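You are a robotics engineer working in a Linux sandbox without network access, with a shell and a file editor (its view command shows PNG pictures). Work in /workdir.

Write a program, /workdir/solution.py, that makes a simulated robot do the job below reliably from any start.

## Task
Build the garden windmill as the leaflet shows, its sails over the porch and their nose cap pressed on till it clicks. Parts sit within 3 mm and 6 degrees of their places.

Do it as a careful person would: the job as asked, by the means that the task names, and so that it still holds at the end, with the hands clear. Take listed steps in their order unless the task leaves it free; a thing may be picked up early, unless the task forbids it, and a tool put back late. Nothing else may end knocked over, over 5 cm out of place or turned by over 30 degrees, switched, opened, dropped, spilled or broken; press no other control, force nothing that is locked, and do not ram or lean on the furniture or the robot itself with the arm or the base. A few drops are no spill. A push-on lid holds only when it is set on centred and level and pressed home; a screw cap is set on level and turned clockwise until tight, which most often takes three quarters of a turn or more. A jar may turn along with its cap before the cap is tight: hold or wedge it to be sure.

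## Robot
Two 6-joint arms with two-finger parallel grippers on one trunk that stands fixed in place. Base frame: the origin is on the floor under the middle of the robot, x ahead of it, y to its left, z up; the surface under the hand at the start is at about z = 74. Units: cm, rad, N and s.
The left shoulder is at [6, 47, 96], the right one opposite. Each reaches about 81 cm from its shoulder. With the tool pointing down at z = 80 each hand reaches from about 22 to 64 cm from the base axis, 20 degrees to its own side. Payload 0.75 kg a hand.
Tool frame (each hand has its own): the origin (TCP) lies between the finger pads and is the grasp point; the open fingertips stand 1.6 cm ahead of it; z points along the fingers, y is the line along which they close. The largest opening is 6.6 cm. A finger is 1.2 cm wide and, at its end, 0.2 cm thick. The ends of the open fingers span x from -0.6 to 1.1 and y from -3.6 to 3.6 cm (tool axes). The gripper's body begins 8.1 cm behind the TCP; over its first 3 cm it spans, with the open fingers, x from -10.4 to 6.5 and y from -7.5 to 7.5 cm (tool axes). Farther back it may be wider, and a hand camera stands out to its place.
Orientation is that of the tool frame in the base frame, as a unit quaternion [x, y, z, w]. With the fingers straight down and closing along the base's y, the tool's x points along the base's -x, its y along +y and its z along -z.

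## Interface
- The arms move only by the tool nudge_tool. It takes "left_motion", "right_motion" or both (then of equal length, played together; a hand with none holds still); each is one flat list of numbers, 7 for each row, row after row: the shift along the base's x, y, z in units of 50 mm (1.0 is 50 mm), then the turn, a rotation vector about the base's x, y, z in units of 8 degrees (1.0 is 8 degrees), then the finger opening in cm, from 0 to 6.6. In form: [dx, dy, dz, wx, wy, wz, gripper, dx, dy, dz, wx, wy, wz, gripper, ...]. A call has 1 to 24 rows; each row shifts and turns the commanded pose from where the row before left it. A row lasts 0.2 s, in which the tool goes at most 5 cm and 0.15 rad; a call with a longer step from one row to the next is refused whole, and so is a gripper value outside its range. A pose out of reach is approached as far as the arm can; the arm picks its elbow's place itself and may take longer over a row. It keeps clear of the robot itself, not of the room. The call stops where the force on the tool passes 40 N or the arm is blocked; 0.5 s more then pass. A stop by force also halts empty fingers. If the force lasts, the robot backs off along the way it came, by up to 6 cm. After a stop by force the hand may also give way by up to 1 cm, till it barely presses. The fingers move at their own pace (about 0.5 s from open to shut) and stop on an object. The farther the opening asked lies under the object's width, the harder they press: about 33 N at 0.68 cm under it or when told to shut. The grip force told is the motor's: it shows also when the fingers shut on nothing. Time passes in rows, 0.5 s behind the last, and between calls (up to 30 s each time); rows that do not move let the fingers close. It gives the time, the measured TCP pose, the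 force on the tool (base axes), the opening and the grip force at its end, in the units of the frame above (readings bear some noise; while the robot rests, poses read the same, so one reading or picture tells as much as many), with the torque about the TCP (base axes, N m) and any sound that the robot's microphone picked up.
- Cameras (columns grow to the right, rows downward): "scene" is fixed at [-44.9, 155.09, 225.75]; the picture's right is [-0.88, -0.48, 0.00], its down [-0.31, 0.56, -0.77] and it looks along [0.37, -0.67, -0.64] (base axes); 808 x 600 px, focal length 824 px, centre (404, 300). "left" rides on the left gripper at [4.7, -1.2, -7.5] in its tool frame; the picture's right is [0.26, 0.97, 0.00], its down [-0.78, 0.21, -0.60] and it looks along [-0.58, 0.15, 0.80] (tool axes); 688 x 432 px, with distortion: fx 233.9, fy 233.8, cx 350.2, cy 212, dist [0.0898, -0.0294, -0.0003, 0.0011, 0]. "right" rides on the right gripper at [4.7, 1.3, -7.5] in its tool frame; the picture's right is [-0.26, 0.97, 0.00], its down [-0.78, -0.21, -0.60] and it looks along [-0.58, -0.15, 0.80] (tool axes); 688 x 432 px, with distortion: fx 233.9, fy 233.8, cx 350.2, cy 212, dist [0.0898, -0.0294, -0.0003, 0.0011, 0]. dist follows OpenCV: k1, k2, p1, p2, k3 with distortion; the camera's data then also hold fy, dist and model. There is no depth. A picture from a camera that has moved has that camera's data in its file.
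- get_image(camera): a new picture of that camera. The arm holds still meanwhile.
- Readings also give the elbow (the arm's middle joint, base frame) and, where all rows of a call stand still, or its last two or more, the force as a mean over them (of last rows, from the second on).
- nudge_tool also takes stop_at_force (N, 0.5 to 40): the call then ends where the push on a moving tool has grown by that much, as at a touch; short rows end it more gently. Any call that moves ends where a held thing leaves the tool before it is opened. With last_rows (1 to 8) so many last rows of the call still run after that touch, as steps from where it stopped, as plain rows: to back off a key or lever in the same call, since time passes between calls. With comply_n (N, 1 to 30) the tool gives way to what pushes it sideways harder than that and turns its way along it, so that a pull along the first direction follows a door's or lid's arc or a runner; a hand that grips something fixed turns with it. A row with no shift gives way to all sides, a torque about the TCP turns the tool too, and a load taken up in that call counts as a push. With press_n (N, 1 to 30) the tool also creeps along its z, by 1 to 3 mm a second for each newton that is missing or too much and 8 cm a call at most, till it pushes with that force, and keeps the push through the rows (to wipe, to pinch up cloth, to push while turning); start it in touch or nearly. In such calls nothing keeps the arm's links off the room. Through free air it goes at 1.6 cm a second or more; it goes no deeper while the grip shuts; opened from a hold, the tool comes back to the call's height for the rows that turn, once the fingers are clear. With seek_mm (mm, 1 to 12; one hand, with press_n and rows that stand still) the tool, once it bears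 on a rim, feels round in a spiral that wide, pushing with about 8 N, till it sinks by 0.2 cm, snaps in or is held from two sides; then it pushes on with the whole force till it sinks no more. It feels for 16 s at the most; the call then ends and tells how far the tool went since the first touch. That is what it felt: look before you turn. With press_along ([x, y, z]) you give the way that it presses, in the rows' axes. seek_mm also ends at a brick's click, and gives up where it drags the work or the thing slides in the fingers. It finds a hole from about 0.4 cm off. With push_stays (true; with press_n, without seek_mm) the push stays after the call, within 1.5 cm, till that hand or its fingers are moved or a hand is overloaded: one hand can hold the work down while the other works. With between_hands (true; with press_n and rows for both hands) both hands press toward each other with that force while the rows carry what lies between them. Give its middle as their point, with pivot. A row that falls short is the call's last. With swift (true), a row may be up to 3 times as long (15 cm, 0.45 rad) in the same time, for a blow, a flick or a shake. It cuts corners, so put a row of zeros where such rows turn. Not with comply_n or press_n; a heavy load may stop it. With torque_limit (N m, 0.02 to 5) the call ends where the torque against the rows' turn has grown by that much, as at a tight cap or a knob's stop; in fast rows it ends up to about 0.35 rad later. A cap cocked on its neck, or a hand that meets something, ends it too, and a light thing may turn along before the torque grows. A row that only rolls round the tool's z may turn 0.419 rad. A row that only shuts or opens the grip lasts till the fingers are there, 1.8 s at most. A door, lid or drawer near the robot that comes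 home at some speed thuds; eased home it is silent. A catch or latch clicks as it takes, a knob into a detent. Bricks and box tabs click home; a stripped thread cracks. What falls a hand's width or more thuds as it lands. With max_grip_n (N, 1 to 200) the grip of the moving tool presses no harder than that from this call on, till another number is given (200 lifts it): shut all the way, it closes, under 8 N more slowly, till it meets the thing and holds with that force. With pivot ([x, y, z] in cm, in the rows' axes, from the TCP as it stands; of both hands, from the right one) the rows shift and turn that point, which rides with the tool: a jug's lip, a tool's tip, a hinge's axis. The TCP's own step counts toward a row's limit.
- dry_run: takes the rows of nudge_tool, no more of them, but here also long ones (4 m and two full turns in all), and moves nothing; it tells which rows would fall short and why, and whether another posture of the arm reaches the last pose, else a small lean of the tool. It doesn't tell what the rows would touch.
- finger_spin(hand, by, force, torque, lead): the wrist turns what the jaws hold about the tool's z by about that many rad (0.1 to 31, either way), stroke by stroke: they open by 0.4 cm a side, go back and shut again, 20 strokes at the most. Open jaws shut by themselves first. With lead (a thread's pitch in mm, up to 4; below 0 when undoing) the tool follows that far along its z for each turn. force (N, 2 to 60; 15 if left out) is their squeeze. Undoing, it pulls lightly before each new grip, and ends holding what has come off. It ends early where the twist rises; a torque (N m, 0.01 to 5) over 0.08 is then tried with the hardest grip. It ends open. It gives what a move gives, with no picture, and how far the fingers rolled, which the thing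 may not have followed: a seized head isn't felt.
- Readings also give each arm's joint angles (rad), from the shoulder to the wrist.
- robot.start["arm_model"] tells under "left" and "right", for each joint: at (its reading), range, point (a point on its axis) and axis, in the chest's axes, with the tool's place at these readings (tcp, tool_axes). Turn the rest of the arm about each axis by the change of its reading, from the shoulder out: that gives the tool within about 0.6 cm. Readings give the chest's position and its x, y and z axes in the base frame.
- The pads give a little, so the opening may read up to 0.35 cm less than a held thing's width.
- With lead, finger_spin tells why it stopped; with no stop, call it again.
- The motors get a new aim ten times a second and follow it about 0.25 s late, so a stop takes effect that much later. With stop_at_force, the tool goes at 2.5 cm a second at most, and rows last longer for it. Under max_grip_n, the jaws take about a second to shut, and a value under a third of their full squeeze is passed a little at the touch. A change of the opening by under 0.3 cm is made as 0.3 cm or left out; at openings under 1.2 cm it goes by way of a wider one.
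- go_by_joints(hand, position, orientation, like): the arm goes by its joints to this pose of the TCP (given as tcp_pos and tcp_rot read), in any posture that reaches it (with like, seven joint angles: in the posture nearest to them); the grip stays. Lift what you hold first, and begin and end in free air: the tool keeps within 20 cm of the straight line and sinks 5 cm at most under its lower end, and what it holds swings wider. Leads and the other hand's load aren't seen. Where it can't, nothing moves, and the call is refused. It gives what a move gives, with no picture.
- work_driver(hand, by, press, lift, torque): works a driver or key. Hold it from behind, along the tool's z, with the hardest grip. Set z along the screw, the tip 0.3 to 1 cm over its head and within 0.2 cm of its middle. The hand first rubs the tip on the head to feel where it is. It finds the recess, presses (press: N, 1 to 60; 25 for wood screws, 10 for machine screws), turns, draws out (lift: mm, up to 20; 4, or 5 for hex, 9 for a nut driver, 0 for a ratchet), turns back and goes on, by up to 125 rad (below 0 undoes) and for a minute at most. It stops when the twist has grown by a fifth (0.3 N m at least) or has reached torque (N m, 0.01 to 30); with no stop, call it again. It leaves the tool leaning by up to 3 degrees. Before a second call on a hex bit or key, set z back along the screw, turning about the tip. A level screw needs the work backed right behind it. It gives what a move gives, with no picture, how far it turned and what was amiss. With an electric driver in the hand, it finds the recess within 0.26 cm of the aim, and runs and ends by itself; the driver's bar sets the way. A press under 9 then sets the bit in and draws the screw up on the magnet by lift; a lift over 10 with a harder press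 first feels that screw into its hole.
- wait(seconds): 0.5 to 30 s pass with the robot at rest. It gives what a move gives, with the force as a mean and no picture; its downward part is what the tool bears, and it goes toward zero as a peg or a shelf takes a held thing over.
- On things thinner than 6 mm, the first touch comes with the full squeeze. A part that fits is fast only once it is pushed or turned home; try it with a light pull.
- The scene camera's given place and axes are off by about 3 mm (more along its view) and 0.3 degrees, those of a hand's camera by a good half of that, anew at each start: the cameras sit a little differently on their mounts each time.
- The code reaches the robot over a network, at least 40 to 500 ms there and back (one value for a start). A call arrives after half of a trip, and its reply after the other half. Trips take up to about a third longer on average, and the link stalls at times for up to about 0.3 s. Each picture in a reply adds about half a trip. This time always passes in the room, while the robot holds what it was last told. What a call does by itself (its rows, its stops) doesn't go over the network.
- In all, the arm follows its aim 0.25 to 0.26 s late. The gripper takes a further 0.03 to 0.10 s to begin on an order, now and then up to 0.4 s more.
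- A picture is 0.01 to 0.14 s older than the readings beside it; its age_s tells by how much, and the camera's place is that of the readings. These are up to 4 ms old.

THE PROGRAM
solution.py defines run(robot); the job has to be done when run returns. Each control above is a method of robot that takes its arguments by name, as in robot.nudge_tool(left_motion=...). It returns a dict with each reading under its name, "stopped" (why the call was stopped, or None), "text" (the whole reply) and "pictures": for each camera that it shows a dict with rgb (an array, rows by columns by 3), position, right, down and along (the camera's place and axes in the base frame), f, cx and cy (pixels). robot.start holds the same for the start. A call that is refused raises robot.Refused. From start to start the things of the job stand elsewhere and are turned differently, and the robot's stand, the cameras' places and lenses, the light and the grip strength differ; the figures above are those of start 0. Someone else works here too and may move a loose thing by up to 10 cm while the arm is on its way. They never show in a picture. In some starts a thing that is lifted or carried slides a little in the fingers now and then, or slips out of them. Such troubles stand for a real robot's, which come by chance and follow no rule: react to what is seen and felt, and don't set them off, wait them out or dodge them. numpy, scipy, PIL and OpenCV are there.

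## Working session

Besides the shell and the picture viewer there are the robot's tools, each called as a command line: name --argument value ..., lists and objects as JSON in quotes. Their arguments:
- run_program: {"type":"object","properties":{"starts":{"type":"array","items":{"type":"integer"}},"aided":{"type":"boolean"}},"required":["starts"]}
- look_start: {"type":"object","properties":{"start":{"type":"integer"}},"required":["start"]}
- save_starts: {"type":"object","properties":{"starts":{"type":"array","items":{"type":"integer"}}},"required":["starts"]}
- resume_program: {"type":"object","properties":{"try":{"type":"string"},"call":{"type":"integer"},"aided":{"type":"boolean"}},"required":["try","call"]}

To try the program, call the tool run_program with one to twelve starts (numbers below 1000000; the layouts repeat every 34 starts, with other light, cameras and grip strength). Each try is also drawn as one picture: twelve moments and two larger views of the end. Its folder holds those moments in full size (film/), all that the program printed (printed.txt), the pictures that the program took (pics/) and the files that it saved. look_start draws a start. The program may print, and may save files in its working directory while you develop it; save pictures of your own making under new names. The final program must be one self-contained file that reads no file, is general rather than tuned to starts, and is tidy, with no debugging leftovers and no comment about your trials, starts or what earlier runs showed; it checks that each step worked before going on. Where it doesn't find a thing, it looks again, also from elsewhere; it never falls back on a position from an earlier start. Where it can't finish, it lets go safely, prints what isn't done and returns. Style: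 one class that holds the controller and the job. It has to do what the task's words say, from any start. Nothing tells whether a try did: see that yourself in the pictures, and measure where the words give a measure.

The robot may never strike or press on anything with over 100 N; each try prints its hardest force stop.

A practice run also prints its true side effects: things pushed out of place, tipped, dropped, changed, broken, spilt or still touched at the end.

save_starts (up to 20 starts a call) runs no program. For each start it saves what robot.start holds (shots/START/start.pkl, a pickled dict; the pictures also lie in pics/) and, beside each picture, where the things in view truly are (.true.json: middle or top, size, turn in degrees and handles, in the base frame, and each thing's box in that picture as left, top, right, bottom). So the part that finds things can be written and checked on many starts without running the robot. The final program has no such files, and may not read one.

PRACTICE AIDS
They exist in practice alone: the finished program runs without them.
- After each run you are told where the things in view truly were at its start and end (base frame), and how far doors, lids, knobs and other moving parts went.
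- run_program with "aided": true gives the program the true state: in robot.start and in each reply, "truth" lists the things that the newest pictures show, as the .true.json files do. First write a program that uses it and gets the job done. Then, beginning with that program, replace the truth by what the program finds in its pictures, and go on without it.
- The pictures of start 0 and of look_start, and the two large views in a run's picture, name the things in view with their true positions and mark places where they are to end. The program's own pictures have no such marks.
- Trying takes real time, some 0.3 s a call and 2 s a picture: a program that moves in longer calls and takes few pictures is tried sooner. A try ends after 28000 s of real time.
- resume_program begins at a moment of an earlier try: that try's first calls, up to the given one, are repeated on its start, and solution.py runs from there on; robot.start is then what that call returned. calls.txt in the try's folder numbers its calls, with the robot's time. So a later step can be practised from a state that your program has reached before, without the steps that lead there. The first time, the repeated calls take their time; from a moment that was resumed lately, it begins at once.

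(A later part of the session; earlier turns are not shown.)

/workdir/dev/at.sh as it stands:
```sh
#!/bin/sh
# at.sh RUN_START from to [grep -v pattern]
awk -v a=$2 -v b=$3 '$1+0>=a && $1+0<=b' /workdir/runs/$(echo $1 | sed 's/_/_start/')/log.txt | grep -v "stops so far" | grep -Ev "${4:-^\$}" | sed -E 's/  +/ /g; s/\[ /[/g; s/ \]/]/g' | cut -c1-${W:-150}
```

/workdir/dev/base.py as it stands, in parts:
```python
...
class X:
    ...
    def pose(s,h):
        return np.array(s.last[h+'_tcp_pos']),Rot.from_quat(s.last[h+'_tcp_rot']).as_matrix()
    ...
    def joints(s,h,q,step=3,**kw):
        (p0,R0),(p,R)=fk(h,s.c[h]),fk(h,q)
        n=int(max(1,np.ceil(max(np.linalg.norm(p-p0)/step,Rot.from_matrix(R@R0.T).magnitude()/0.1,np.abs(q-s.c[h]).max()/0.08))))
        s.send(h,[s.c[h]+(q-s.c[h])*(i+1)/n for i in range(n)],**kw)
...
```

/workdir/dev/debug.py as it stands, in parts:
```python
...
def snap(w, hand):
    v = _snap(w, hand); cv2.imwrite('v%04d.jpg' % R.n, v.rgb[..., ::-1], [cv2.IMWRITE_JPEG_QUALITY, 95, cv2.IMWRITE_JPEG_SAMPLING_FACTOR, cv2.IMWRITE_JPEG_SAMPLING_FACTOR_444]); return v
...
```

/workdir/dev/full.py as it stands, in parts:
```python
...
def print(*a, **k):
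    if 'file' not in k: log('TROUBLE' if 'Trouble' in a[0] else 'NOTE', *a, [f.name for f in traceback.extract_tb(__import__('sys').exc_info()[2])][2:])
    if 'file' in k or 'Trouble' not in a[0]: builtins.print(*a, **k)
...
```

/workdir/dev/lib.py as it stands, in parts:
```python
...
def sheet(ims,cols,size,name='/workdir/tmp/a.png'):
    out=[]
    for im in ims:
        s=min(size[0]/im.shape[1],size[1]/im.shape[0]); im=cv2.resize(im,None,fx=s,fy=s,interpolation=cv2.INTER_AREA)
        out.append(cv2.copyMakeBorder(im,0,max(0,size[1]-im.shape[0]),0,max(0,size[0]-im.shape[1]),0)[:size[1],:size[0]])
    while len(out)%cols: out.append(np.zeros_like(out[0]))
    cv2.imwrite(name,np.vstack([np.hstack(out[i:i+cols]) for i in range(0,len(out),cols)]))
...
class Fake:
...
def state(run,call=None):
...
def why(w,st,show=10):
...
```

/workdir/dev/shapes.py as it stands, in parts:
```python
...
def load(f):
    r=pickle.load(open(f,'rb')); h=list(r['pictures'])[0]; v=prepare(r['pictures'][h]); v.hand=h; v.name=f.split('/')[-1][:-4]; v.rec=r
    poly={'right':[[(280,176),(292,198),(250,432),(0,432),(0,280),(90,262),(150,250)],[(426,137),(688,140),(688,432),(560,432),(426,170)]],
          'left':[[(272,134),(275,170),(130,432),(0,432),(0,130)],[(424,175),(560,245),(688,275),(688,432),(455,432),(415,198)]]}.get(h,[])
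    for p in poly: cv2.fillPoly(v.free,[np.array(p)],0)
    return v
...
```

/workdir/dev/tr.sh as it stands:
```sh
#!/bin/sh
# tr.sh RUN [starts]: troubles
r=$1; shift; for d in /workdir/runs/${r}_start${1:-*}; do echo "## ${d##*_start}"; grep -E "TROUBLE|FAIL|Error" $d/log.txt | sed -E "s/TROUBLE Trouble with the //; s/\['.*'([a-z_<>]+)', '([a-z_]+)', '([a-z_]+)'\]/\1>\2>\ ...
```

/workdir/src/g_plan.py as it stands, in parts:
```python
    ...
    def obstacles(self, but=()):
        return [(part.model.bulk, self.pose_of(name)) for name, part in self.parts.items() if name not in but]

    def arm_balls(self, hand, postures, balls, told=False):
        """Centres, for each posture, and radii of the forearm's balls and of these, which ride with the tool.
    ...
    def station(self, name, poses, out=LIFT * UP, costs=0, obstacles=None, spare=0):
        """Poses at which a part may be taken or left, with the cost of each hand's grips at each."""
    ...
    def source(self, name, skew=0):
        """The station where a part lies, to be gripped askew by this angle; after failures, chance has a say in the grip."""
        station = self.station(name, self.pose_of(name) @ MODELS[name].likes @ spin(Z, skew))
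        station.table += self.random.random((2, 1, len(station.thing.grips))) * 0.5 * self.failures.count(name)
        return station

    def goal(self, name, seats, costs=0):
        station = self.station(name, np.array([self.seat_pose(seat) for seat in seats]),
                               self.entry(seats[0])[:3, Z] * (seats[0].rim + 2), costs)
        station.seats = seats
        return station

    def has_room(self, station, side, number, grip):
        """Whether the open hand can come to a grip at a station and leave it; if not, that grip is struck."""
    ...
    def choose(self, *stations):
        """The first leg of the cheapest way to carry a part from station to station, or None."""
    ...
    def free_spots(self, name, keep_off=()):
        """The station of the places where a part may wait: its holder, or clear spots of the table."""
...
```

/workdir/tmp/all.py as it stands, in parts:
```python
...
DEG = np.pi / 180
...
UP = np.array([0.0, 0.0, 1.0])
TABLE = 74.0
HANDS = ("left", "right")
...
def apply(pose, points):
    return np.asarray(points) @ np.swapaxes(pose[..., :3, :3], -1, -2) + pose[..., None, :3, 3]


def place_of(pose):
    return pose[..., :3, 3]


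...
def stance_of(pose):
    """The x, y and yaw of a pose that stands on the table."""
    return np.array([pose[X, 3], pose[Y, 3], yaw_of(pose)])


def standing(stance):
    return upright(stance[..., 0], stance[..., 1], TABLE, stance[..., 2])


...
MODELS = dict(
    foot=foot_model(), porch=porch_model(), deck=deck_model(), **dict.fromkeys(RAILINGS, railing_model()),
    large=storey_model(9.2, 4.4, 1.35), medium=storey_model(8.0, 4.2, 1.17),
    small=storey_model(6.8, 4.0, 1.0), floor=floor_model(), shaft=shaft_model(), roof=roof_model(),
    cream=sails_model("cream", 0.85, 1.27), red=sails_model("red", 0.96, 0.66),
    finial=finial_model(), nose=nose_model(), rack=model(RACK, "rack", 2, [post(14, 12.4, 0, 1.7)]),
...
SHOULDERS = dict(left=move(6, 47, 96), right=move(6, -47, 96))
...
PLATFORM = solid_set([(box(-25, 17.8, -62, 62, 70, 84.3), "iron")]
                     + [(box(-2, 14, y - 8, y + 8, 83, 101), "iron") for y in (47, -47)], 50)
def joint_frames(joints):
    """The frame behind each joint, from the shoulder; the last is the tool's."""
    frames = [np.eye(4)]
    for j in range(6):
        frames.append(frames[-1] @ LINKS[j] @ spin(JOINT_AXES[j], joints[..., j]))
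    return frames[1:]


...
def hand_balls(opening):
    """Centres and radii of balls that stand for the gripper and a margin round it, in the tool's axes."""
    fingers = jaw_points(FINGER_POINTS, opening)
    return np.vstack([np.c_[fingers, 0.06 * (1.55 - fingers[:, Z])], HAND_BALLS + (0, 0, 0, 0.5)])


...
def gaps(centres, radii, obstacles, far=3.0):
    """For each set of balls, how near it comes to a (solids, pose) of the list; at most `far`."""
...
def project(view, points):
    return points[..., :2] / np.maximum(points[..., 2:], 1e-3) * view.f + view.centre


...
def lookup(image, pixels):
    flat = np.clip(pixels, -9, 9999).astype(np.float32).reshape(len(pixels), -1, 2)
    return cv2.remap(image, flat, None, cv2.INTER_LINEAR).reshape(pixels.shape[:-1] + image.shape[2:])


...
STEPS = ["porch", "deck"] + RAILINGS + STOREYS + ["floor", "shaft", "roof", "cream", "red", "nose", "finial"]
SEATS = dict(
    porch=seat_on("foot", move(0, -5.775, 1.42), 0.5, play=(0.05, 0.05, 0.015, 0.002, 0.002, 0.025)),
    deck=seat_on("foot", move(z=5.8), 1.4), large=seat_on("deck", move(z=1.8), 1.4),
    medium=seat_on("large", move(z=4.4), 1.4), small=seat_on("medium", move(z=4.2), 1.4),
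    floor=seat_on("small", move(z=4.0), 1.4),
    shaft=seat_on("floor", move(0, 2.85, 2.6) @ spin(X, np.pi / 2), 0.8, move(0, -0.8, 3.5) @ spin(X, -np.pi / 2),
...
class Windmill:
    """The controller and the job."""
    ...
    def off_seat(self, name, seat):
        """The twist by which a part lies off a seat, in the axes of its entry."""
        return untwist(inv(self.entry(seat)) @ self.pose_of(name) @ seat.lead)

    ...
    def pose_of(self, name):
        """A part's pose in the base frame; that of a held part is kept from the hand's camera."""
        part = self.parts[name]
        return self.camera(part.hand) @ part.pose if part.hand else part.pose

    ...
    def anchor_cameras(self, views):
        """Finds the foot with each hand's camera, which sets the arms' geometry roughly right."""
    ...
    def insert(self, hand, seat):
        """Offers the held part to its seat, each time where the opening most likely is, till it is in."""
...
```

```bash
cd /workdir && dev/tr.sh 036 | cut -c1-150 | head -110
```

```text
## 36
51 foot: the floor is not where it was. carry>take>reach_for
63 foot: row 1 steps farther than a row can; nothing moved. f>call>_answer
64 foot: the move was cut short (out of reach). follow>drive>drive
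661 shaft: the shaft is not where it was. carry>take>reach_for 668 675
872 shaft: the shaft does not go in. carry>deliver>insert
945 shaft: the move was cut short (stopped (right hand): the force on the tool passed its limit at 45 N (the readings are from after the stop); the co
970 shaft: the shaft is not where it was. carry>take>reach_for
1006 shaft: the shaft is nowhere to be seen. [] 1043
## 37
102 foot: the porch does not sit right. carry>deliver>confirm
138 foot: the porch is nowhere to be seen. [] 175 212 248 285 321 356
## 38
838 red: the red does not sit right. carry>deliver>confirm
## 39
104 foot: the move was cut short (stopped in row 14 (left hand): the held thing left the tool; the commanded pose is now the measured one). follow>dri
746 roof: the roof has left the hand. insert>hover>check_load
766 roof: the roof is not where it was. carry>take>reach_for
777 roof: no hand can take the roof to its place. ['advance'] 777 777 777 777 777
## 40
63 foot: the porch does not sit right. carry>deliver>confirm
99 foot: the porch is nowhere to be seen. [] 138 174 210 246 282 318
## 41
283 porch: the porch does not go in. carry>deliver>insert
504 railing 8: the move was cut short (out of reach). follow>drive>drive
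602 railing 7: the move was cut short (out of reach). follow>drive>drive 612 622 632 642 653 663 674
## 42
82 foot: the move was cut short (stopped in row 11 (left hand): the held thing left the tool; the commanded pose is now the measured one). follow>driv
401 porch: the porch does not go in. carry>deliver>insert
446 porch: the move was cut short (stopped (right hand): the force on the tool passed its limit at 47 N (the readings are from after the stop); the co
702 porch: the porch does not go in. carry>deliver>insert
748 porch: the move was cut short (stopped (right hand): the force on the tool passed its limit at 48 N (the readings are from after the stop); the co
801 deck: the jaws missed the deck. carry>take>shut
1287 medium: the move was cut short (stopped in row 8 (left hand): the held thing left the tool; the commanded pose is now the measured one). follow>d
1649 red: the red is not where it was. carry>take>reach_for
1806 finial: no hand can take the finial to its place. ['advance'] 1806 1806 1806 1806 1806 1806 1806
## 43
135 foot: the move was cut short (stopped in row 10 (right hand): the held thing left the tool; the commanded pose is now the measured one). follow>dr
221 porch: the porch does not sit right. carry>deliver>confirm
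367 railing 3: the railing 3 does not sit right. carry>deliver>confirm 427
902 shaft: the shaft is not where it was. carry>take>reach_for
## 44
## 45
## 46
402 porch: the porch does not go in. carry>deliver>insert
589 porch: the foot is not where it was. deliver>insert>watch
764 railing 2: the railing 2 does not sit right. carry>deliver>confirm
1121 shaft: the shaft is not where it was. carry>take>reach_for 1128 1134 1142 1148 1159 1165
1287 cream: the finial does not sit right. carry>deliver>confirm
## 47
234 deck: the foot is not where it was. carry>deliver>watch
522 railing 5: the railing 5 does not sit right. carry>deliver>confirm
651 floor: the move was cut short (stopped in row 5 (right hand): the held thing left the tool; the commanded pose is now the measured one). follow>dr
701 shaft: the shaft is not where it was. carry>take>reach_for 710 716 722 728 734 740 747
```

```bash
cd /workdir && W=220 dev/at.sh 036_41 492 515 "look"; W=220 dev/at.sh 036_41 592 615 "look"; echo; W=260 dev/at.sh 036_36 45 70; sed -n '500,506p' runs/036_start41/calls.txt | cut -c1-300; sed -n '60,66p' runs/036_start36/calls.txt | cut -c1-400
```

```text
492 lower [0.09 0. 0.43 0. -0. -0.] [-0.02 -0.02 -0.02]
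494 lower [0.11 0.03 0.15 0.01 0. -0.] [-0.01 0. -0.01]
496 lower [0.11 0.02 0.02 0. -0. -0.] [-0.03 -0.01 -0.01]
501 left railing 5 True [0.05 0.07 -0.02 0.03 0.01 0.]
501 ===== railing 8 cpu 58
501 plan railing 8 to deck skew 0.00 left 0.25 0.50 0.17
504 NOTE left hand out of reach, approached as far as the arm can: row 5 (row 5: the arm would meet the robot's body; short by 0.5 cm and 0.0 rad)
504 TROUBLE Trouble with the railing 8: the move was cut short (out of reach). ['advance', '<genexpr>', 'carry', 'take', 'reach_for', 'glide', 'follow', 'drive', 'drive']
511 review railing 8 2
511 ===== railing 8 cpu 59
511 plan railing 8 to deck skew 0.00 left 0.41 0.50 -0.00
592 lower [-0.05 0.06 -0. 0. -0. 0.] [0.01 -0.02 -0.01]
597 upset railing 6 1 [-0.03 -0.09 -0.07 -0.05 -0.01 -0.] 27.59 20.36
598 left railing 6 True [-0.06 -0.09 0. -0.05 -0. -0.]
598 ===== railing 7 cpu 67
598 plan railing 7 to deck skew 0.00 left 0.10 0.50 0.17
602 NOTE left hand out of reach, approached as far as the arm can: row 3 (row 3: the arm would meet the robot's body; short by 0.3 cm and 0.0 rad)
602 TROUBLE Trouble with the railing 7: the move was cut short (out of reach). ['advance', '<genexpr>', 'carry', 'take', 'reach_for', 'glide', 'follow', 'drive', 'drive']
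609 review railing 7 2
609 ===== railing 7 cpu 69
609 plan railing 7 to deck skew 0.00 left 0.46 0.50 -0.00
612 NOTE left hand out of reach, approached as far as the arm can: row 4 (row 4: the arm would meet the robot's body; short by 1.0 cm and 0.0 rad)
612 TROUBLE Trouble with the railing 7: the move was cut short (out of reach). ['advance', '<genexpr>', 'carry', 'take', 'reach_for', 'glide', 'follow', 'drive', 'drive']

49 look right flo:68 nos:38 por:53
49 left porch True [-0.06 -0.08 -0. -0.01 -0. -0.]
49 plan floor to None skew 0.00 right 0.85 3.70 0.17
51 look right rac:35 rai2:50 rai4:31 por:43 rai6:34 rai1:89 rai3:8 flo:1
51 TROUBLE Trouble with the foot: the floor is not where it was. ['place_foot', 'set_aside', 'carry', 'take', 'reach_for']
53 look right foo:48 rac:40 rai2:41 rai4:38 dec:56 rai6:40 rai8:39 rai1:36 rai3:47 rai5:41 rai7:47 flo:1
56 look right foo:61 cre:68 roo:69 blo:70 por:59 sha:70 nos:60 flo:0
56 review floor -2
62 cand green [30.92 -12.2] -79.70 0.24 0.49 1.00
62 cand green [20.28 -4.1] 21.27 0.06 0.06 1.00
62 cand green [30.93 -12.21] -79.42 0.24 0.49 1.00
62 cand green [18.79 -1.12] -100.95 0.10 0.12 1.00
62 facing floor [0. 547.87]
62 ===== site cpu 36
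62 site [53.06 4.54 -1.39] [array([36. , -4. , 0.35])] ['floor'] 19.03
62 plan floor to None skew 0.00 right 0.68 3.70 -0.00
63 TROUBLE Trouble with the foot: row 1 steps farther than a row can; nothing moved. ['place_foot', 'set_aside', 'carry', 'take', 'reach_for', 'travel', 'follow', 'drive', 'drive', 'f', 'call', '_answer']
64 NOTE right hand out of reach, approached as far as the arm can: row 10 (row 10: joint 6 at its end (1 is at the shoulder); short by 0.4 cm and 0.052 rad)
64 TROUBLE Trouble with the foot: the move was cut short (out of reach). ['review', 'travel', 'follow', 'drive', 'drive']
67 look right rac:51 foo:63 rai6:36 rai4:39 rai2:47 rai8:40 rai7:52 rai5:38 rai1:55 rai3:41 flo:51
70 look right roo:68 blo:70 cre:63 sha:67 por:55 fin:71 flo:49
70 review floor 2
70 ===== site cpu 51
70 site [53.06 4.54 -1.39] [array([36. , -4. , 0.35])] ['floor'] 19.03
70 plan floor to None skew 0.00 right 0.78 3.70 -0.00
500 668.1 s nudge_tool
501 668.4 s get_image
502 671.9 s nudge_tool
503 672.2 s get_image
504 674.3 s nudge_tool
505 675.4 s go_by_joints
506 677.4 s nudge_tool
60 116.9 s get_image
61 121.2 s nudge_tool
62 121.6 s get_image
63 138.6 s nudge_tool
64 139.8 s go_by_joints
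65 144.9 s nudge_tool
66 145.2 s get_image
```

```bash
cd /workdir && cat > tmp/f1.py <<'E'
exec(open('/workdir/dev/lib.py').read())
w=state('036_36',62)
for h,a in w.arms.items(): print(h,a.joints,a.aim,a.in_step)
import glob
for f in sorted(glob.glob('runs/036_start36/v00[4-7]*.pkl')):
    d=pickle.load(open(f,'rb')); print(f[-8:],d['hand'],d['arm'].joints,d['arm'].aim)
s=pickle.load(open('shots/0/start.pkl','rb')); print(s['arm_model']['right']['range'])
w=state('036_41',598)
print(place_of(w.pose_of('railing 7')),place_of(w.pose_of('railing 8')), stance_of(w.pose_of('rack')))
for f in sorted(glob.glob('runs/036_start41/v050[0-9].pkl'))+sorted(glob.glob('runs/036_start41/v051[0-9].pkl'))+sorted(glob.glob('runs/036_start41/v06[0-7]*.pkl')):
    d=pickle.load(open(f,'rb')); a=d['arm']; T=SHOULDERS[d['hand']]@joint_frames(a.joints)[-1]
    if T[2,3]<85: print(f[-8:],d['hand'],a.joints,place_of(T),T[:3,0],T[:3,2], gaps(*w.arm_balls(d['hand'],a.joints[None],hand_balls(a.width),True),[(PLATFORM,np.eye(4))]))
E
python tmp/f1.py; ls runs/036_start36 | head -20; ls runs/036_start36/pics | head -3
```

```text
left [-0.01 -0.46  1.9   0.    1.2  -0.01] [ 0.   -0.47  1.89 -0.    1.19 -0.  ] True
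right [0.81 0.83 0.74 0.24 1.86 0.93] [ 1.12  0.25  1.68 -0.33  1.01 -2.66] True
0041.pkl right [ 0.67  0.47  1.94  0.08  0.87 -2.31] [ 0.66  0.46  1.94  0.08  0.87 -2.31]
0049.pkl right [ 0.66  0.39  1.92  0.06  0.96 -2.29] [ 0.66  0.35  1.91  0.06  0.96 -2.3 ]
0051.pkl right [ 1.02  0.58  1.6  -0.18  0.91 -2.19] [ 1.02  0.58  1.6  -0.19  0.91 -2.18]
0053.pkl right [ 0.96  0.7   1.38 -0.02  1.13 -0.79] [ 0.96  0.69  1.37 -0.02  1.14 -0.78]
0056.pkl right [ 0.95  0.65  1.47 -0.03  1.09  2.08] [ 0.95  0.6   1.47 -0.03  1.09  2.08]
0067.pkl right [ 0.94  0.52  1.7  -0.03  0.98 -0.98] [ 0.94  0.52  1.69 -0.02  0.99 -0.98]
0070.pkl right [ 0.92  0.49  1.77 -0.02  0.95  1.96] [ 0.92  0.45  1.77 -0.03  0.95  1.97]
0072.pkl right [ 0.93  0.51  1.72 -0.03  0.98  0.85] [ 0.93  0.51  1.71 -0.03  0.98  0.84]
0075.pkl right [ 0.93  0.58  1.73 -0.03  0.9   0.85] [ 0.93  0.58  1.72 -0.03  0.89  0.85]
0078.pkl right [ 0.93  0.51  1.71 -0.03  0.99  0.85] [ 0.93  0.47  1.7  -0.03  0.99  0.85]
[[-3.05433, 3.05433], [-1.81514, 1.22173], [0.0, 0.0], [0.03491, 3.10669], [-3.05433, 3.05433], [-1.8326, 2.19911], [-3.05433, 3.05433]]
[22.7  24.05 75.01] [32.49 10.07 80.6 ] [28.18 26.94  1.45]
0503.pkl left [-0.86  0.05  2.42  0.15  0.79  0.7 ] [23.45 30.07 82.6 ] [0.1  0.98 0.15] [ 0.02  0.15 -0.99] [0.22]
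0509.pkl left [-0.25  0.37  2.01 -0.41  1.37 -0.93] [30.32 32.75 84.78] [-0.44 -0.7   0.57] [-0.59 -0.25 -0.77] [3.]
0511.pkl left [-0.7  -0.    2.48 -0.03  0.64 -0.52] [24.78 30.89 82.38] [-0.99  0.16 -0.01] [ 0.   -0.02 -1.  ] [2.82]
0513.pkl left [-0.73 -0.03  2.49 -0.03  0.66  0.96] [23.74 30.59 82.8 ] [ 0.1   1.   -0.02] [-0.   -0.02 -1.  ] [0.72]
0516.pkl left [-0.73  0.1   2.52 -0.03  0.5   0.96] [23.74 30.65 79.17] [ 0.09  1.   -0.02] [ 0.   -0.02 -1.  ] [1.34]
0519.pkl left [-0.73 -0.03  2.49 -0.03  0.66  0.95] [23.84 30.49 82.8 ] [ 0.09  1.   -0.02] [ 0.   -0.02 -1.  ] [2.72]
0601.pkl left [-1.02  0.18  2.22  0.12  0.87  0.58] [22.91 23.14 82.66] [0.1  0.98 0.15] [ 0.01  0.15 -0.99] [-0.06]
0609.pkl left [-0.62  0.24  2.22 -0.39  0.9  -1.24] [25.73 25.5  81.78] [-0.58 -0.76  0.31] [-0.31 -0.15 -0.94] [2.89]
0611.pkl left [-0.93  0.09  2.32 -0.02  0.71  0.75] [23.04 23.68 82.89] [ 0.09  1.   -0.02] [-0.   -0.02 -1.  ] [0.24]
0617.pkl left [-0.43  0.41  1.93 -0.51  1.35 -1.06] [29.72 25.77 84.86] [-0.44 -0.69  0.57] [-0.59 -0.25 -0.77] [3.]
0621.pkl left [-1.02  0.19  2.22  0.12  0.86  0.57] [22.75 23.12 82.35] [0.1  0.98 0.15] [ 0.01  0.15 -0.99] [-0.21]
0629.pkl left [-0.89  0.12  2.32 -0.02  0.69 -0.73] [24.07 24.08 82.33] [-0.99  0.15 -0.  ] [-0.   -0.02 -1.  ] [2.52]
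0631.pkl left [-0.94  0.1   2.33 -0.02  0.7   0.75] [22.91 23.63 82.75] [ 0.1   0.99 -0.02] [-0.   -0.02 -1.  ] [0.09]
0637.pkl left [-0.8   0.35  2.02 -0.2   1.08  0.96] [25.06 22.33 81.77] [0.08 0.99 0.06] [-0.33  0.09 -0.94] [2.76]
0639.pkl left [-0.89  0.12  2.32 -0.02  0.69 -0.89] [23.99 24.23 82.24] [-1.   -0.02  0.  ] [-0.   -0.02 -1.  ] [2.9]
0641.pkl left [-1.02  0.18  2.22  0.12  0.86  0.58] [22.79 23.1  82.61] [0.1  0.98 0.15] [ 0.01  0.15 -0.99] [-0.17]
0647.pkl left [-0.89  0.12  2.32 -0.02  0.69 -0.72] [24.03 24.05 82.28] [-0.99  0.15  0.  ] [-0.01 -0.02 -1.  ] [2.52]
0649.pkl left [-0.69  0.28  2.14 -0.29  0.99 -1.83] [25.23 24.82 81.92] [-0.22 -0.97  0.11] [-0.34 -0.03 -0.94] [2.89]
0652.pkl left [-1.02  0.18  2.22  0.11  0.87  0.57] [22.69 23.16 82.62] [0.1  0.98 0.15] [ 0.01  0.15 -0.99] [-0.25]
0658.pkl left [-0.8   0.34  2.03 -0.2   1.07  0.96] [24.85 22.43 81.82] [0.08 0.99 0.06] [-0.33  0.09 -0.94] [2.57]
0662.pkl left [-0.93  0.09  2.34 -0.02  0.69  0.75] [22.89 23.87 82.63] [ 0.1   0.99 -0.02] [ 0.   -0.02 -1.  ] [-0.02]
0668.pkl left [-0.89  0.12  2.32 -0.03  0.69 -0.89] [24.02 24.23 82.23] [-1.   -0.02  0.01] [-0.01 -0.02 -1.  ] [2.91]
0670.pkl left [-0.31  0.29  2.14 -0.66  1.18 -1.14] [28.8  27.94 84.91] [-0.17 -0.8   0.57] [-0.47 -0.44 -0.76] [3.]
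0673.pkl left [-1.02  0.18  2.22  0.12  0.87  0.57] [22.91 23.24 82.62] [0.1  0.98 0.15] [ 0.02  0.15 -0.99] [-0.04]
calls.txt
edge.txt
film
film.png
log.txt
pics
printed.txt
push.txt
solution.py
state0026.pkl
state0062.pkl
state0070.pkl
state0131.pkl
state0155.pkl
state0190.pkl
state0234.pkl
state0273.pkl
state0301.pkl
state0395.pkl
state0422.pkl
000_left.json
000_left.png
000_right.json
```

```bash
cd /workdir && grep -E " site | slid " runs/036_start42/log.txt | cut -c1-200; cat > tmp/g1.py <<'E'
exec(open('/workdir/dev/lib.py').read())
w=state('036_42',1806)
print(stance_of(w.pose_of('foot')), place_of(w.pose_of('finial')), w.parts['finial'].on, w.pose_of('finial')[:3,2], stance_of(w.pose_of('block')))
s=w.source('finial'); g=w.goal('finial',[SEATS['finial']])
print(np.isfinite(s.table).sum((1,2)),np.isfinite(g.table).sum((1,2)))
print(w.choose(g,g) is not None, w.choose(s,s) is not None)
s=w.source('finial'); g=w.goal('finial',[SEATS['finial']])
why(w,g,6); 
for h in range(2):
    print('goal tilts',sorted({round(np.arcsin(G.pose[Z,X])/DEG) for k,G in enumerate(g.thing.grips) if w.has_room(g,h,0,k)}))
    print('src tilts',sorted({round(np.arcsin(G.pose[Z,X])/DEG) for k,G in enumerate(g.thing.grips) if np.isfinite(s.table[h,0,k]) and w.has_room(s,h,0,k)}))
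    f=w.free_spots('finial')
    print('hold tilts',sorted({round(np.arcsin(G.pose[Z,X])/DEG) for k,G in enumerate(g.thing.grips) if np.isfinite(f.table[h,0,k]) and w.has_room(f,h,0,k)}))
E
python tmp/g1.py
```

```text
26 ===== site cpu 14
26 site [57.31  3.98 -0.32] [array([39.,  5.,  0.])] ['porch', 'floor'] 20.47
98 ===== site cpu 31
98 site [52.58  4.89 -0.15] [array([39.,  5.,  0.])] [] 18.45
130 ===== site cpu 43
130 site [47.49  5.63 -0.04] [] [] 17.06
[47.41  5.41 -0.04] [ 67.15 -11.56  73.95] None [-0.  0.  1.] [ 39.78 -40.01  -2.  ]
[  0 504] [75 26]
True True
left 0 w 1.4 tilt -30 cost 0.18 roof 0.43 [-0.79  0.45  1.16 -0.03  0.98  0.09]
left 0 w 1.4 tilt -30 cost 0.18 roof 0.38 [-0.85  0.46  1.14  0.16  1.01 -0.28]
left 0 w 1.4 tilt -30 cost 0.19 roof 0.5 [-0.74  0.47  1.12 -0.2   1.03  0.45]
left 0 w 1.4 tilt 30 cost 0.22 self 0.57 [-0.68  0.5   1.08 -0.35  1.12 -2.35]
left 0 w 1.4 tilt -30 cost 0.23 roof 0.34 [-0.9   0.5   1.06  0.31  1.11 -0.61]
left 0 w 1.4 tilt 30 cost 0.26 roof 0.36 [-0.91  0.48  1.12  0.32  1.08  2.51]
goal tilts [-60, -50, -40, -30, -20, 20, 30, 40, 50, 60]
src tilts []
hold tilts []
goal tilts []
src tilts [-60, -50, -40, 40]
hold tilts [-60, -50, -40, -30, -20, -10, 0, 10, 20, 30, 40, 50]
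```

View /workdir/runs/036_start42/film.png

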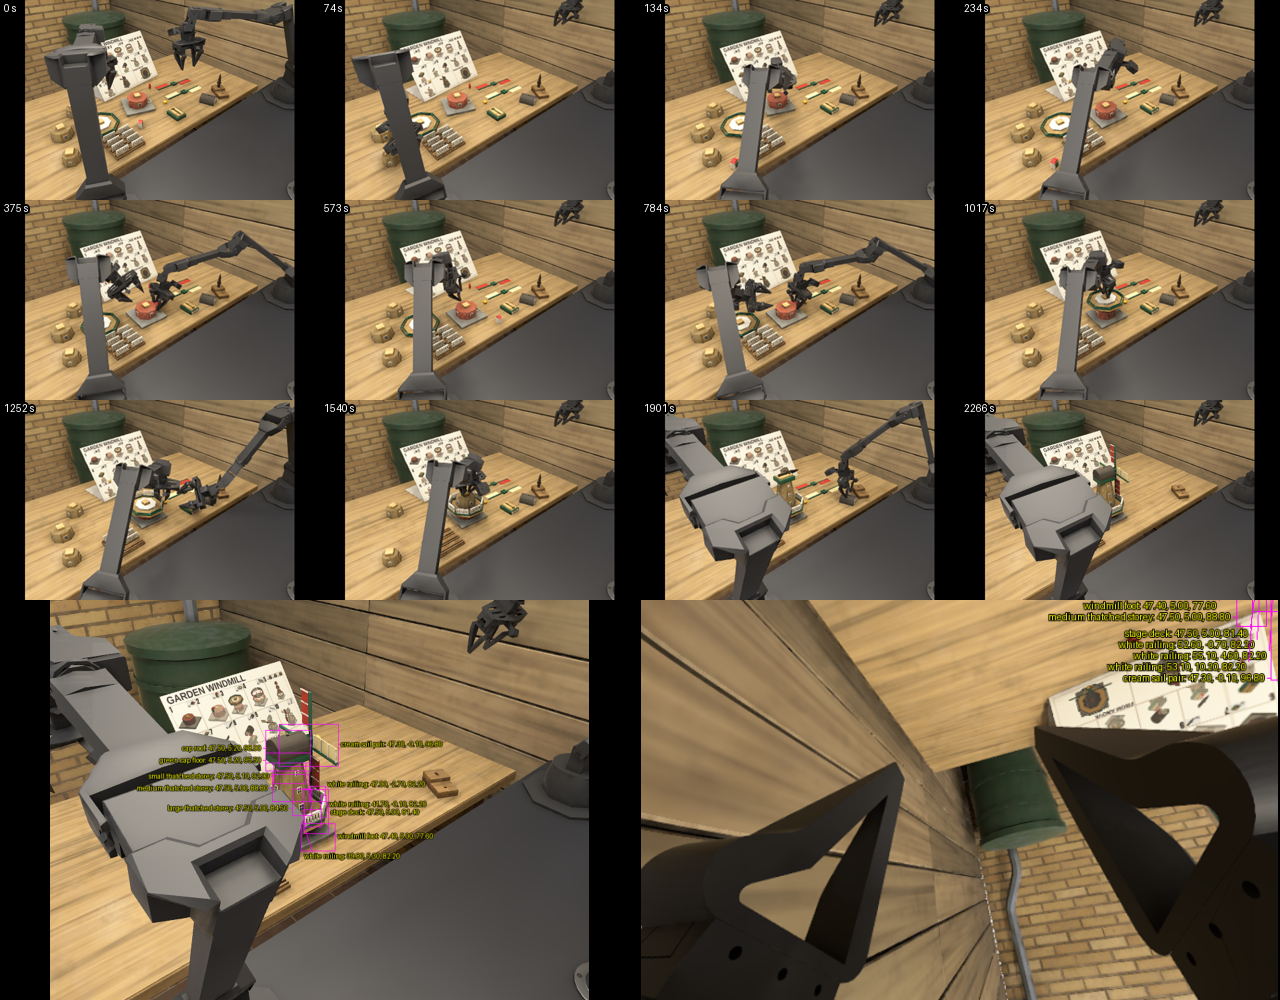

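```bash
cd /workdir && cat > tmp/g1.py <<'E'
exec(open('/workdir/dev/lib.py').read())
for call in (130,1806):
    w=state('036_42',call)
    foot=standing(stance_of(w.pose_of('foot')))
    poses=dict(foot=foot)
    for name in STEPS: poses[name]=poses[SEATS[name].on]@SEATS[name].pose
    fixtures=w.obstacles(poses); name='finial'
    seat,mill=SEATS[name],[(MODELS[o].bulk,poses[o]) for o in list(poses)[:STEPS.index(name)+1]]
    g=w.station(name,poses[name][None],UP*(seat.rim+2),0,fixtures+mill,0)
    g.table[0]=np.inf
    print(stance_of(foot),place_of(w.pose_of('finial')))
    why(w,g,26 if call==130 else 0)
print([ (n,w.off_seat(n,SEATS[n])) for n in ('roof','shaft','cream','red','nose')])
g=w.goal('finial',[SEATS['finial']]); g.table[0]=np.inf; why(w,g,26)
E
python tmp/g1.py | cut -c1-250 | awk 'NR<4 || /\[ *[0-9]+\.[0-9]+ +[0-9-]/ || / (0|-0)\.[0-9]+ \[/' | head -40
```

```text
[47.49  5.63 -0.04] [ 67.17 -11.38  73.98]
right 0 w 1.4 tilt 50 cost 0.48 red -0.54 [0.79 0.61 1.05 0.5  0.79 2.4 ]
right 0 w 1.4 tilt 50 cost 0.51 cream -1.19 [ 1.03  0.63  1.01 -0.64  0.84 -2.32]
right 0 w 1.4 tilt -50 cost 0.52 red -0.57 [ 0.95  0.58  1.08 -0.31  0.67  0.36]
right 0 w 1.4 tilt -50 cost 0.53 red -0.56 [ 0.87  0.58  1.09  0.14  0.65 -0.23]
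right 0 w 1.4 tilt -50 cost 0.53 red -0.69 [ 0.79  0.63  1.    0.48  0.81 -0.71]
right 0 w 1.4 tilt -50 cost 0.60 red 0.12 [ 1.03  0.65  0.96 -0.62  0.86  0.79]
right 0 w 1.4 tilt 60 cost 0.64 red -0.66 [0.7  0.68 1.03 0.95 0.91 1.85]
right 0 w 1.4 tilt -60 cost 0.67 cream -0.42 [ 1.05  0.59  1.17 -0.97  0.66  1.13]
right 0 w 1.4 tilt 60 cost 0.68 cream -1.72 [ 1.05  0.58  1.21 -1.    0.65 -1.97]
right 0 w 1.4 tilt -60 cost 0.68 red -0.67 [ 0.7   0.69  0.99  0.93  0.92 -1.25]
right 0 w 1.4 tilt 60 cost 0.72 cream -1.04 [ 1.12  0.72  0.97 -1.05  0.98 -1.83]
right 0 w 1.4 tilt -60 cost 0.73 red -0.57 [ 0.78  0.57  1.21  0.84  0.6  -1.06]
right 0 w 1.4 tilt 60 cost 0.75 red -0.66 [0.77 0.56 1.24 0.88 0.59 2.03]
right 0 w 1.4 tilt -60 cost 0.80 cream -0.42 [ 1.12  0.72  0.93 -1.03  0.99  1.28]
right 0 w 1.4 tilt 50 cost 0.98 red -0.61 [ 0.95  0.57  1.13 -0.33  0.64 -2.77]
right 0 w 1.4 tilt 50 cost 1.11 red -0.53 [0.73 0.74 0.82 0.66 1.06 2.14]
right 0 w 1.4 tilt -60 cost 1.27 red -0.56 [ 0.96  0.52  1.29 -0.62  0.39  0.66]
right 0 w 1.4 tilt 60 cost 1.40 red -0.51 [ 0.96  0.51  1.33 -0.67  0.37 -2.43]
right 0 w 1.4 tilt -60 cost 1.48 red -0.56 [ 0.87  0.51  1.3   0.37  0.35 -0.46]
right 0 w 1.4 tilt -40 cost 1.49 red -1.1 [ 0.88  0.71  0.78  0.05  1.01 -0.15]
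right 0 w 1.4 tilt -40 cost 1.64 red -0.56 [ 0.94  0.71  0.77 -0.2   1.02  0.24]
right 0 w 1.4 tilt -50 cost 1.64 red -0.67 [ 0.73  0.76  0.76  0.64  1.08 -0.97]
right 0 w 1.4 tilt 60 cost 1.66 red -0.64 [0.86 0.51 1.34 0.41 0.33 2.63]
right 0 w 1.4 tilt 50 cost 1.66 red -0.6 [0.87 0.56 1.14 0.15 0.62 2.89]
right 0 w 1.4 tilt 50 cost 1.73 cream -1.02 [ 1.09  0.78  0.75 -0.77  1.13 -2.09]
right 0 w 1.4 tilt 40 cost 1.77 red -0.95 [0.81 0.73 0.75 0.29 1.08 2.61]
[47.41  5.41 -0.04] [ 67.15 -11.56  73.95]
right 0 w 1.4 tilt 50 cost 0.49 red -0.51 [0.79 0.62 1.03 0.5  0.79 2.41]
right 0 w 1.4 tilt -50 cost 0.51 red -0.63 [ 0.95  0.59  1.06 -0.31  0.69  0.35]
right 0 w 1.4 tilt -50 cost 0.52 red -0.55 [ 0.87  0.59  1.07  0.14  0.67 -0.23]
right 0 w 1.4 tilt 50 cost 0.53 cream -1.04 [ 1.03  0.65  0.99 -0.63  0.85 -2.33]
right 0 w 1.4 tilt -50 cost 0.56 red -0.74 [ 0.8   0.64  0.98  0.48  0.82 -0.7 ]
right 0 w 1.4 tilt -50 cost 0.64 red 0.03 [ 1.03  0.66  0.94 -0.61  0.87  0.78]
right 0 w 1.4 tilt 60 cost 0.65 red -0.6 [0.7  0.69 1.02 0.95 0.91 1.86]
right 0 w 1.4 tilt -60 cost 0.67 cream -0.3 [ 1.05  0.6   1.16 -0.95  0.67  1.12]
right 0 w 1.4 tilt 60 cost 0.67 cream -1.32 [ 1.06  0.59  1.19 -0.99  0.66 -1.98]
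right 0 w 1.4 tilt -60 cost 0.70 red -0.7 [ 0.7   0.7   0.98  0.93  0.93 -1.24]
right 0 w 1.4 tilt -60 cost 0.72 red -0.59 [ 0.78  0.58  1.19  0.83  0.61 -1.05]
right 0 w 1.4 tilt 60 cost 0.75 red -0.6 [0.77 0.57 1.23 0.87 0.59 2.05]
```

```bash
cd /workdir && cat dev/map.py dev/det.py dev/show.py | cut -c1-260; cat dev/mock.py | cut -c1-220
```

```text
from lib import *
s=int(sys.argv[1]); spare=float(sys.argv[2])
w=state('mock_%d'%s,None) if len(sys.argv)>3 else None
import glob
w=state('mock_%d'%s,int(sorted(glob.glob('/workdir/runs/mock_start%d/state*'%s))[0][-8:-4]) or '0') if 0 else None
f=sorted(glob.glob('/workdir/runs/mock_start%d/state*'%s))[0]
import shutil; shutil.copy(f,f[:-8]+'9998.pkl'); w=state('mock_%d'%s,9998); os.remove(f[:-8]+'9998.pkl')
print({n:stance_of(w.pose_of(n)) for n in FIXTURES+['foot']})
src={n:w.source(n) for n in ['shaft','roof','cream','red','nose','finial','railing 1','railing 3','railing 5','railing 7']}
yaws=np.arange(-180,180,30)
print('      ',*['y=%-10d'%y for y in range(-28,-10,4)])
for x in range(27,49,3):
    row=[]
    for y in range(-28,-10,4):
        t=''
        for a in yaws:
            c='.'
            for n in src:
                if np.isinf(w.toil(upright(x,y,TABLE,a*DEG),{n:src[n]},np.inf)): c=dict(roof='o',red='d').get(n,n[0]); break
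            t+=c
        row.append(t)
    print('x=%d  '%x,*row,flush=True)
from lib import *
from multiprocessing import Pool
args=[a for a in sys.argv[1:] if a.isdigit()]; show=[a for a in sys.argv[1:] if not a.isdigit()]
def one(s):
    t=time.time(); r=Fake(s); w=Windmill(r); views=[w.snap(h) for i in range(6) for h in HANDS]; M={}; C={}; cur=['foot']
    def trace(*a):
        if a[0]=='cand':
            C.setdefault(cur[0],[]).append(np.hstack(a[2:]))
            if cur[0] in show: print('  ',s,cur[0],np.hstack(a[2:]))
    w.trace=trace
    w.anchor_cameras(views); bad=[]
    for n in SEARCH_ORDER:
        cur[0]=n; f=w.discover(views,n,w.on_table)
        if not f: bad.append('no '+n)
        else:
            M[n]=(f.merit,f.score,f.quality,s)
            o=[(c[4]+.5*c[3],c[3],c[4],s) for c in C[n] if length(c[:2]-place_of(f.pose)[:2])>4]
            if o: M['false '+n]=max(o)
    w.learn_from(views,[n for n in w.parts if n!='leaflet'])
    for n,k in LOOKALIKES.items():
        if n in w.parts: w.face_right_way(views,n); M['flip '+n]=(1-w.reversible[n],0,0,s)
    for n,p in r.truth.items():
        if n in w.parts:
            d=place_of(w.pose_of(n))-place_of(p); a=wrap(yaw_of(w.pose_of(n))-yaw_of(p),2*np.pi/MODELS[n].turns)/DEG
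            if length(d)>1.9 or (abs(a)>4 and MODELS[n].turns<9): bad.append(f'{n} {d.round(1)} {a:.0f}')
    if 'finial' in w.parts and w.pose_of('finial')[Z,Z]<.5: bad.append('lying')
    if bad: print(s,round(time.time()-t,1),bad,flush=True)
    return s,({n:(w.pose_of(n),w.parts[n].on) for n in w.parts},w.outline),M,[overlay(w,views[k],1,label=str(s))[:340] for k in (2,3,9)] if args else []
res=Pool(2).map(one,list(map(int,args)) or range(34),1)
if not args:
    pickle.dump({r[0]:r[1] for r in res},open('/workdir/tmp/layouts.pkl','wb'))
    for n in SEARCH_ORDER:
        m=np.array(sorted(r[2][n] for r in res if n in r[2])); f=np.array(sorted(r[2].get('false '+n,(0,0,0,0)) for r in res))
        print('%-8s'%n,np.median(m,0)[:3],'worst',*m[:2],'false',*f[-2:])
    for n in LOOKALIKES: print(n,[(round(x[0]),x[3]) for x in sorted(r[2]['flip '+n] for r in res if 'flip '+n in r[2])[:3]],end=' ')
else: sheet(sum([r[3] for r in res],[]),3,(660,330))
import cv2,numpy as np,pickle,sys,glob,os
# show.py run cols scale crop|- calls...   (call with suffix r = raw)
run,cols,sc,crop=sys.argv[1],int(sys.argv[2]),float(sys.argv[3]),sys.argv[4]
box=np.array([0,0,688,432] if crop=='-' else [190,40,510,300] if crop=='c' else list(map(int,crop.split(','))))
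ims=[]
for a in sys.argv[5:]:
    if '_' in a: run=a; continue
    f='/workdir/runs/%s/v%04d'%(run.replace('_','_start'),int(a.rstrip('r')))
    im=cv2.resize(cv2.imread(f+'.jpg')[box[1]:box[3],box[0]:box[2]],None,fx=sc,fy=sc,interpolation=cv2.INTER_CUBIC if sc>1 else cv2.INTER_AREA)
    if os.path.exists(f+'.pkl') and a[-1]!='r':
        for n,uv,q in pickle.load(open(f+'.pkl','rb'))['pts']:
            for p in (uv-box[:2]+.5)*sc-.5: cv2.circle(im,tuple(int(round(v*16)) for v in p),10 if sc<1.5 else 14,(255,255,0) if q>.22 else (255,0,255),-1,cv2.LINE_AA,4)
    cv2.putText(im,run[4:]+':'+a,(3,16),0,.6,(0,255,0),2); ims.append(im)
while len(ims)%cols: ims.append(ims[0]*0)
cv2.imwrite('/workdir/tmp/a.png',np.vstack([np.hstack(ims[i:i+cols]) for i in range(0,len(ims),cols)]))
"""mock.py LAYOUT... : runs solution.py's run() on a kinematic stand-in, no vision, no physics"""
import os; os.environ.setdefault('OPENBLAS_NUM_THREADS','1')
import sys,pickle,glob,time
L=pickle.load(open('/workdir/tmp/layouts.pkl','rb'))
def go(s):
    d='/workdir/runs/mock_start%d'%s; os.makedirs(d,exist_ok=True); os.chdir(d)
    for f in glob.glob('*'): os.remove(f)
    G={}; exec(compile(open('/workdir/solution.py').read(),'/workdir/solution.py','exec'),G); globals().update({k:v for k,v in G.items() if k not in('L','go','print')})
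    W=G['Windmill']; start=pickle.load(open(f'/workdir/shots/{s}/start.pkl','rb')); box=Bag(grip=None,n=0,seat=None)
    class Robot:
        class Refused(Exception): pass
        def __init__(r):
            r.start=start; r.q={h:np.delete(start['arm_model'][h]['at'],2)*JOINT_SIGNS[h] for h in HANDS}; r.aim=dict(r.q); r.w=dict.fromkeys(HANDS,6.6)
        def to(r,h,aim):
            r.aim[h]=aim
            for _ in range(4): q=r.q[h]; r.q[h]=np.clip(q,aim-(box.w.aims(h,q,1)-q),aim-(box.w.aims(h,q,-1)-q))
        def reply(r):
            box.n+=1; o=dict(stopped=None,text='click' if length(box.w.arms['left'].push[:3])>15 else 'time')
            for h in HANDS: o.update({h+'_joint angles':np.insert(r.q[h]*JOINT_SIGNS[h],2,0),h+'_tcp_pos':place_of(SHOULDERS[h]@joint_frames(r.q[h])[-1]),h+'_grip_width':r.w[h],h+'_wrist_force':[0]*3,h+'_moment':[0]*3})
            return o
        def nudge_tool(r,**k):
            for h in HANDS:
                rows=np.reshape(k.get(h+'_motion',[]),(-1,7)); assert len(rows)<=24
                for row in rows:
                    assert length(row[:3])<=1 and length(row[3:6])*8*DEG<=.15 and 0<=row[6]<=6.6,row
                    p=joint_frames(r.aim[h])[-1]; p[:3,3]+=row[:3]*5; p[:3,:3]=Rotation.from_rotvec(row[3:6]*8*DEG).as_matrix()@p[:3,:3]
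                    r.to(h,solve_joints(p)); r.w[h]=row[6] or (r.w[h] if box.w.arms[h].load else box.grip.width-.1)
            return r.reply()
        def go_by_joints(r,hand,like,**k):
            q0=r.q[hand]; r.to(hand,np.delete(like,2)*JOINT_SIGNS[hand]); w=box.w
            if box.seat:
                z0,z1=[(inv(w.entry(box.seat))@w.tool(hand,q)@w.hold(hand)@box.seat.lead)[Z,3] for q in (q0,r.q[hand])]
                if z1<0: r.q[hand]=q0+(r.q[hand]-q0)*max(z0,0)/(max(z0,0)-z1)
            return r.reply()
        def wait(r,**k): return r.reply()
    def take_stock(w):
        box.w=w; P,w.outline=L[s]
        for n,(p,on) in P.items(): w.enter(n,p,[.05]*3+[.005]*3); w.parts[n].on=on
        if 'nose' not in P: w.enter('nose',upright(30,-30,TABLE,0),[.05]*6)
        for n in RAILINGS+['shaft']: w.parts[n].seat=HOLDERS[n]
        for h in HANDS: w.arms[h].view=develop(start['pictures'][h]); w.arms[h].view.hand=h
    def look(w,hand,**k): box.n+=1; G['R'].n+=1; return Bag(found=list(w.parts),fits={},pose=w.camera(hand))
    reach=W.reach_for
    def reach_for(w,name,hand,grip,*a): box.grip=grip; return reach(w,name,hand,grip,*a)
    low=W.lower
    def lower(w,hand,seat,*a):
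        box.seat=seat
        try: return low(w,hand,seat,*a)
        finally: box.seat=None
    W.lower=lower
    W.take_stock,W.look,W.reach_for=take_stock,look,reach_for
    import io,contextlib
    t=time.time()
    with contextlib.redirect_stdout(io.StringIO()): G['run'](Robot())
    pass; text=open('log.txt').read()
    print(s,'calls',box.n,'%.0fs'%(time.time()-t),'carries',text.count(' plan '),'slides',text.count(' slide '),'missing',[n for n in STEPS if not box.w.mounted(n)][-4:],[l[:170] for l in text.split('\n') if 'FAIL' in l 
for s in sys.argv[1:]: go(int(s))
```

```bash
cd /workdir && cat > tmp/t1.py <<'E'
import sys; sys.path.insert(0,'/workdir/dev')
from lib import *
from multiprocessing import Pool
def one(s):
    r=Fake(s); w=Windmill(r); views=[w.snap(h) for i in range(6) for h in HANDS]
    w.anchor_cameras(views)
    grid = np.stack(np.meshgrid(np.arange(0.0, 110), np.arange(-90.0, 91), [TABLE]), -1)[:, :, 0]
    W=[];F=[];C=[]
    for view in views:
        pixels = project(view, apply(inv(view.pose), grid))
        W.append(lookup(np.sqrt(view.wood) * view.free, pixels)); F.append(lookup(view.free, pixels)); C.append(lookup(view.rgb,pixels))
    return np.array(W),np.array(F),np.array(C),w.outline
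res=Pool(2).map(one,range(34),1)
pickle.dump(res,open('/workdir/tmp/wood.pkl','wb'))
E
time python tmp/t1.py; cat > tmp/t2.py <<'E'
import sys; sys.path.insert(0,'/workdir/dev')
from lib import *
res=pickle.load(open('/workdir/tmp/wood.pkl','rb')); ims=[]
for s in (3,6,5,0,1,2,10,20):
    W,F,C,o=res[s]; seen=F.sum(0)+.01
    c=((C*F[...,None]).sum(0)/seen[...,None]).astype(np.uint8)[...,::-1]; m=(W.sum(0)/seen*255).astype(np.uint8)
    for im in (c,cv2.cvtColor(m,cv2.COLOR_GRAY2BGR)): ims.append(np.ascontiguousarray(im.transpose(1,0,2)[::-1,::-1]))
sheet(ims,4,(362,220))
E
python tmp/t2.py
```

```text
real	0m41.754s
user	1m16.356s
sys	0m3.520s
```

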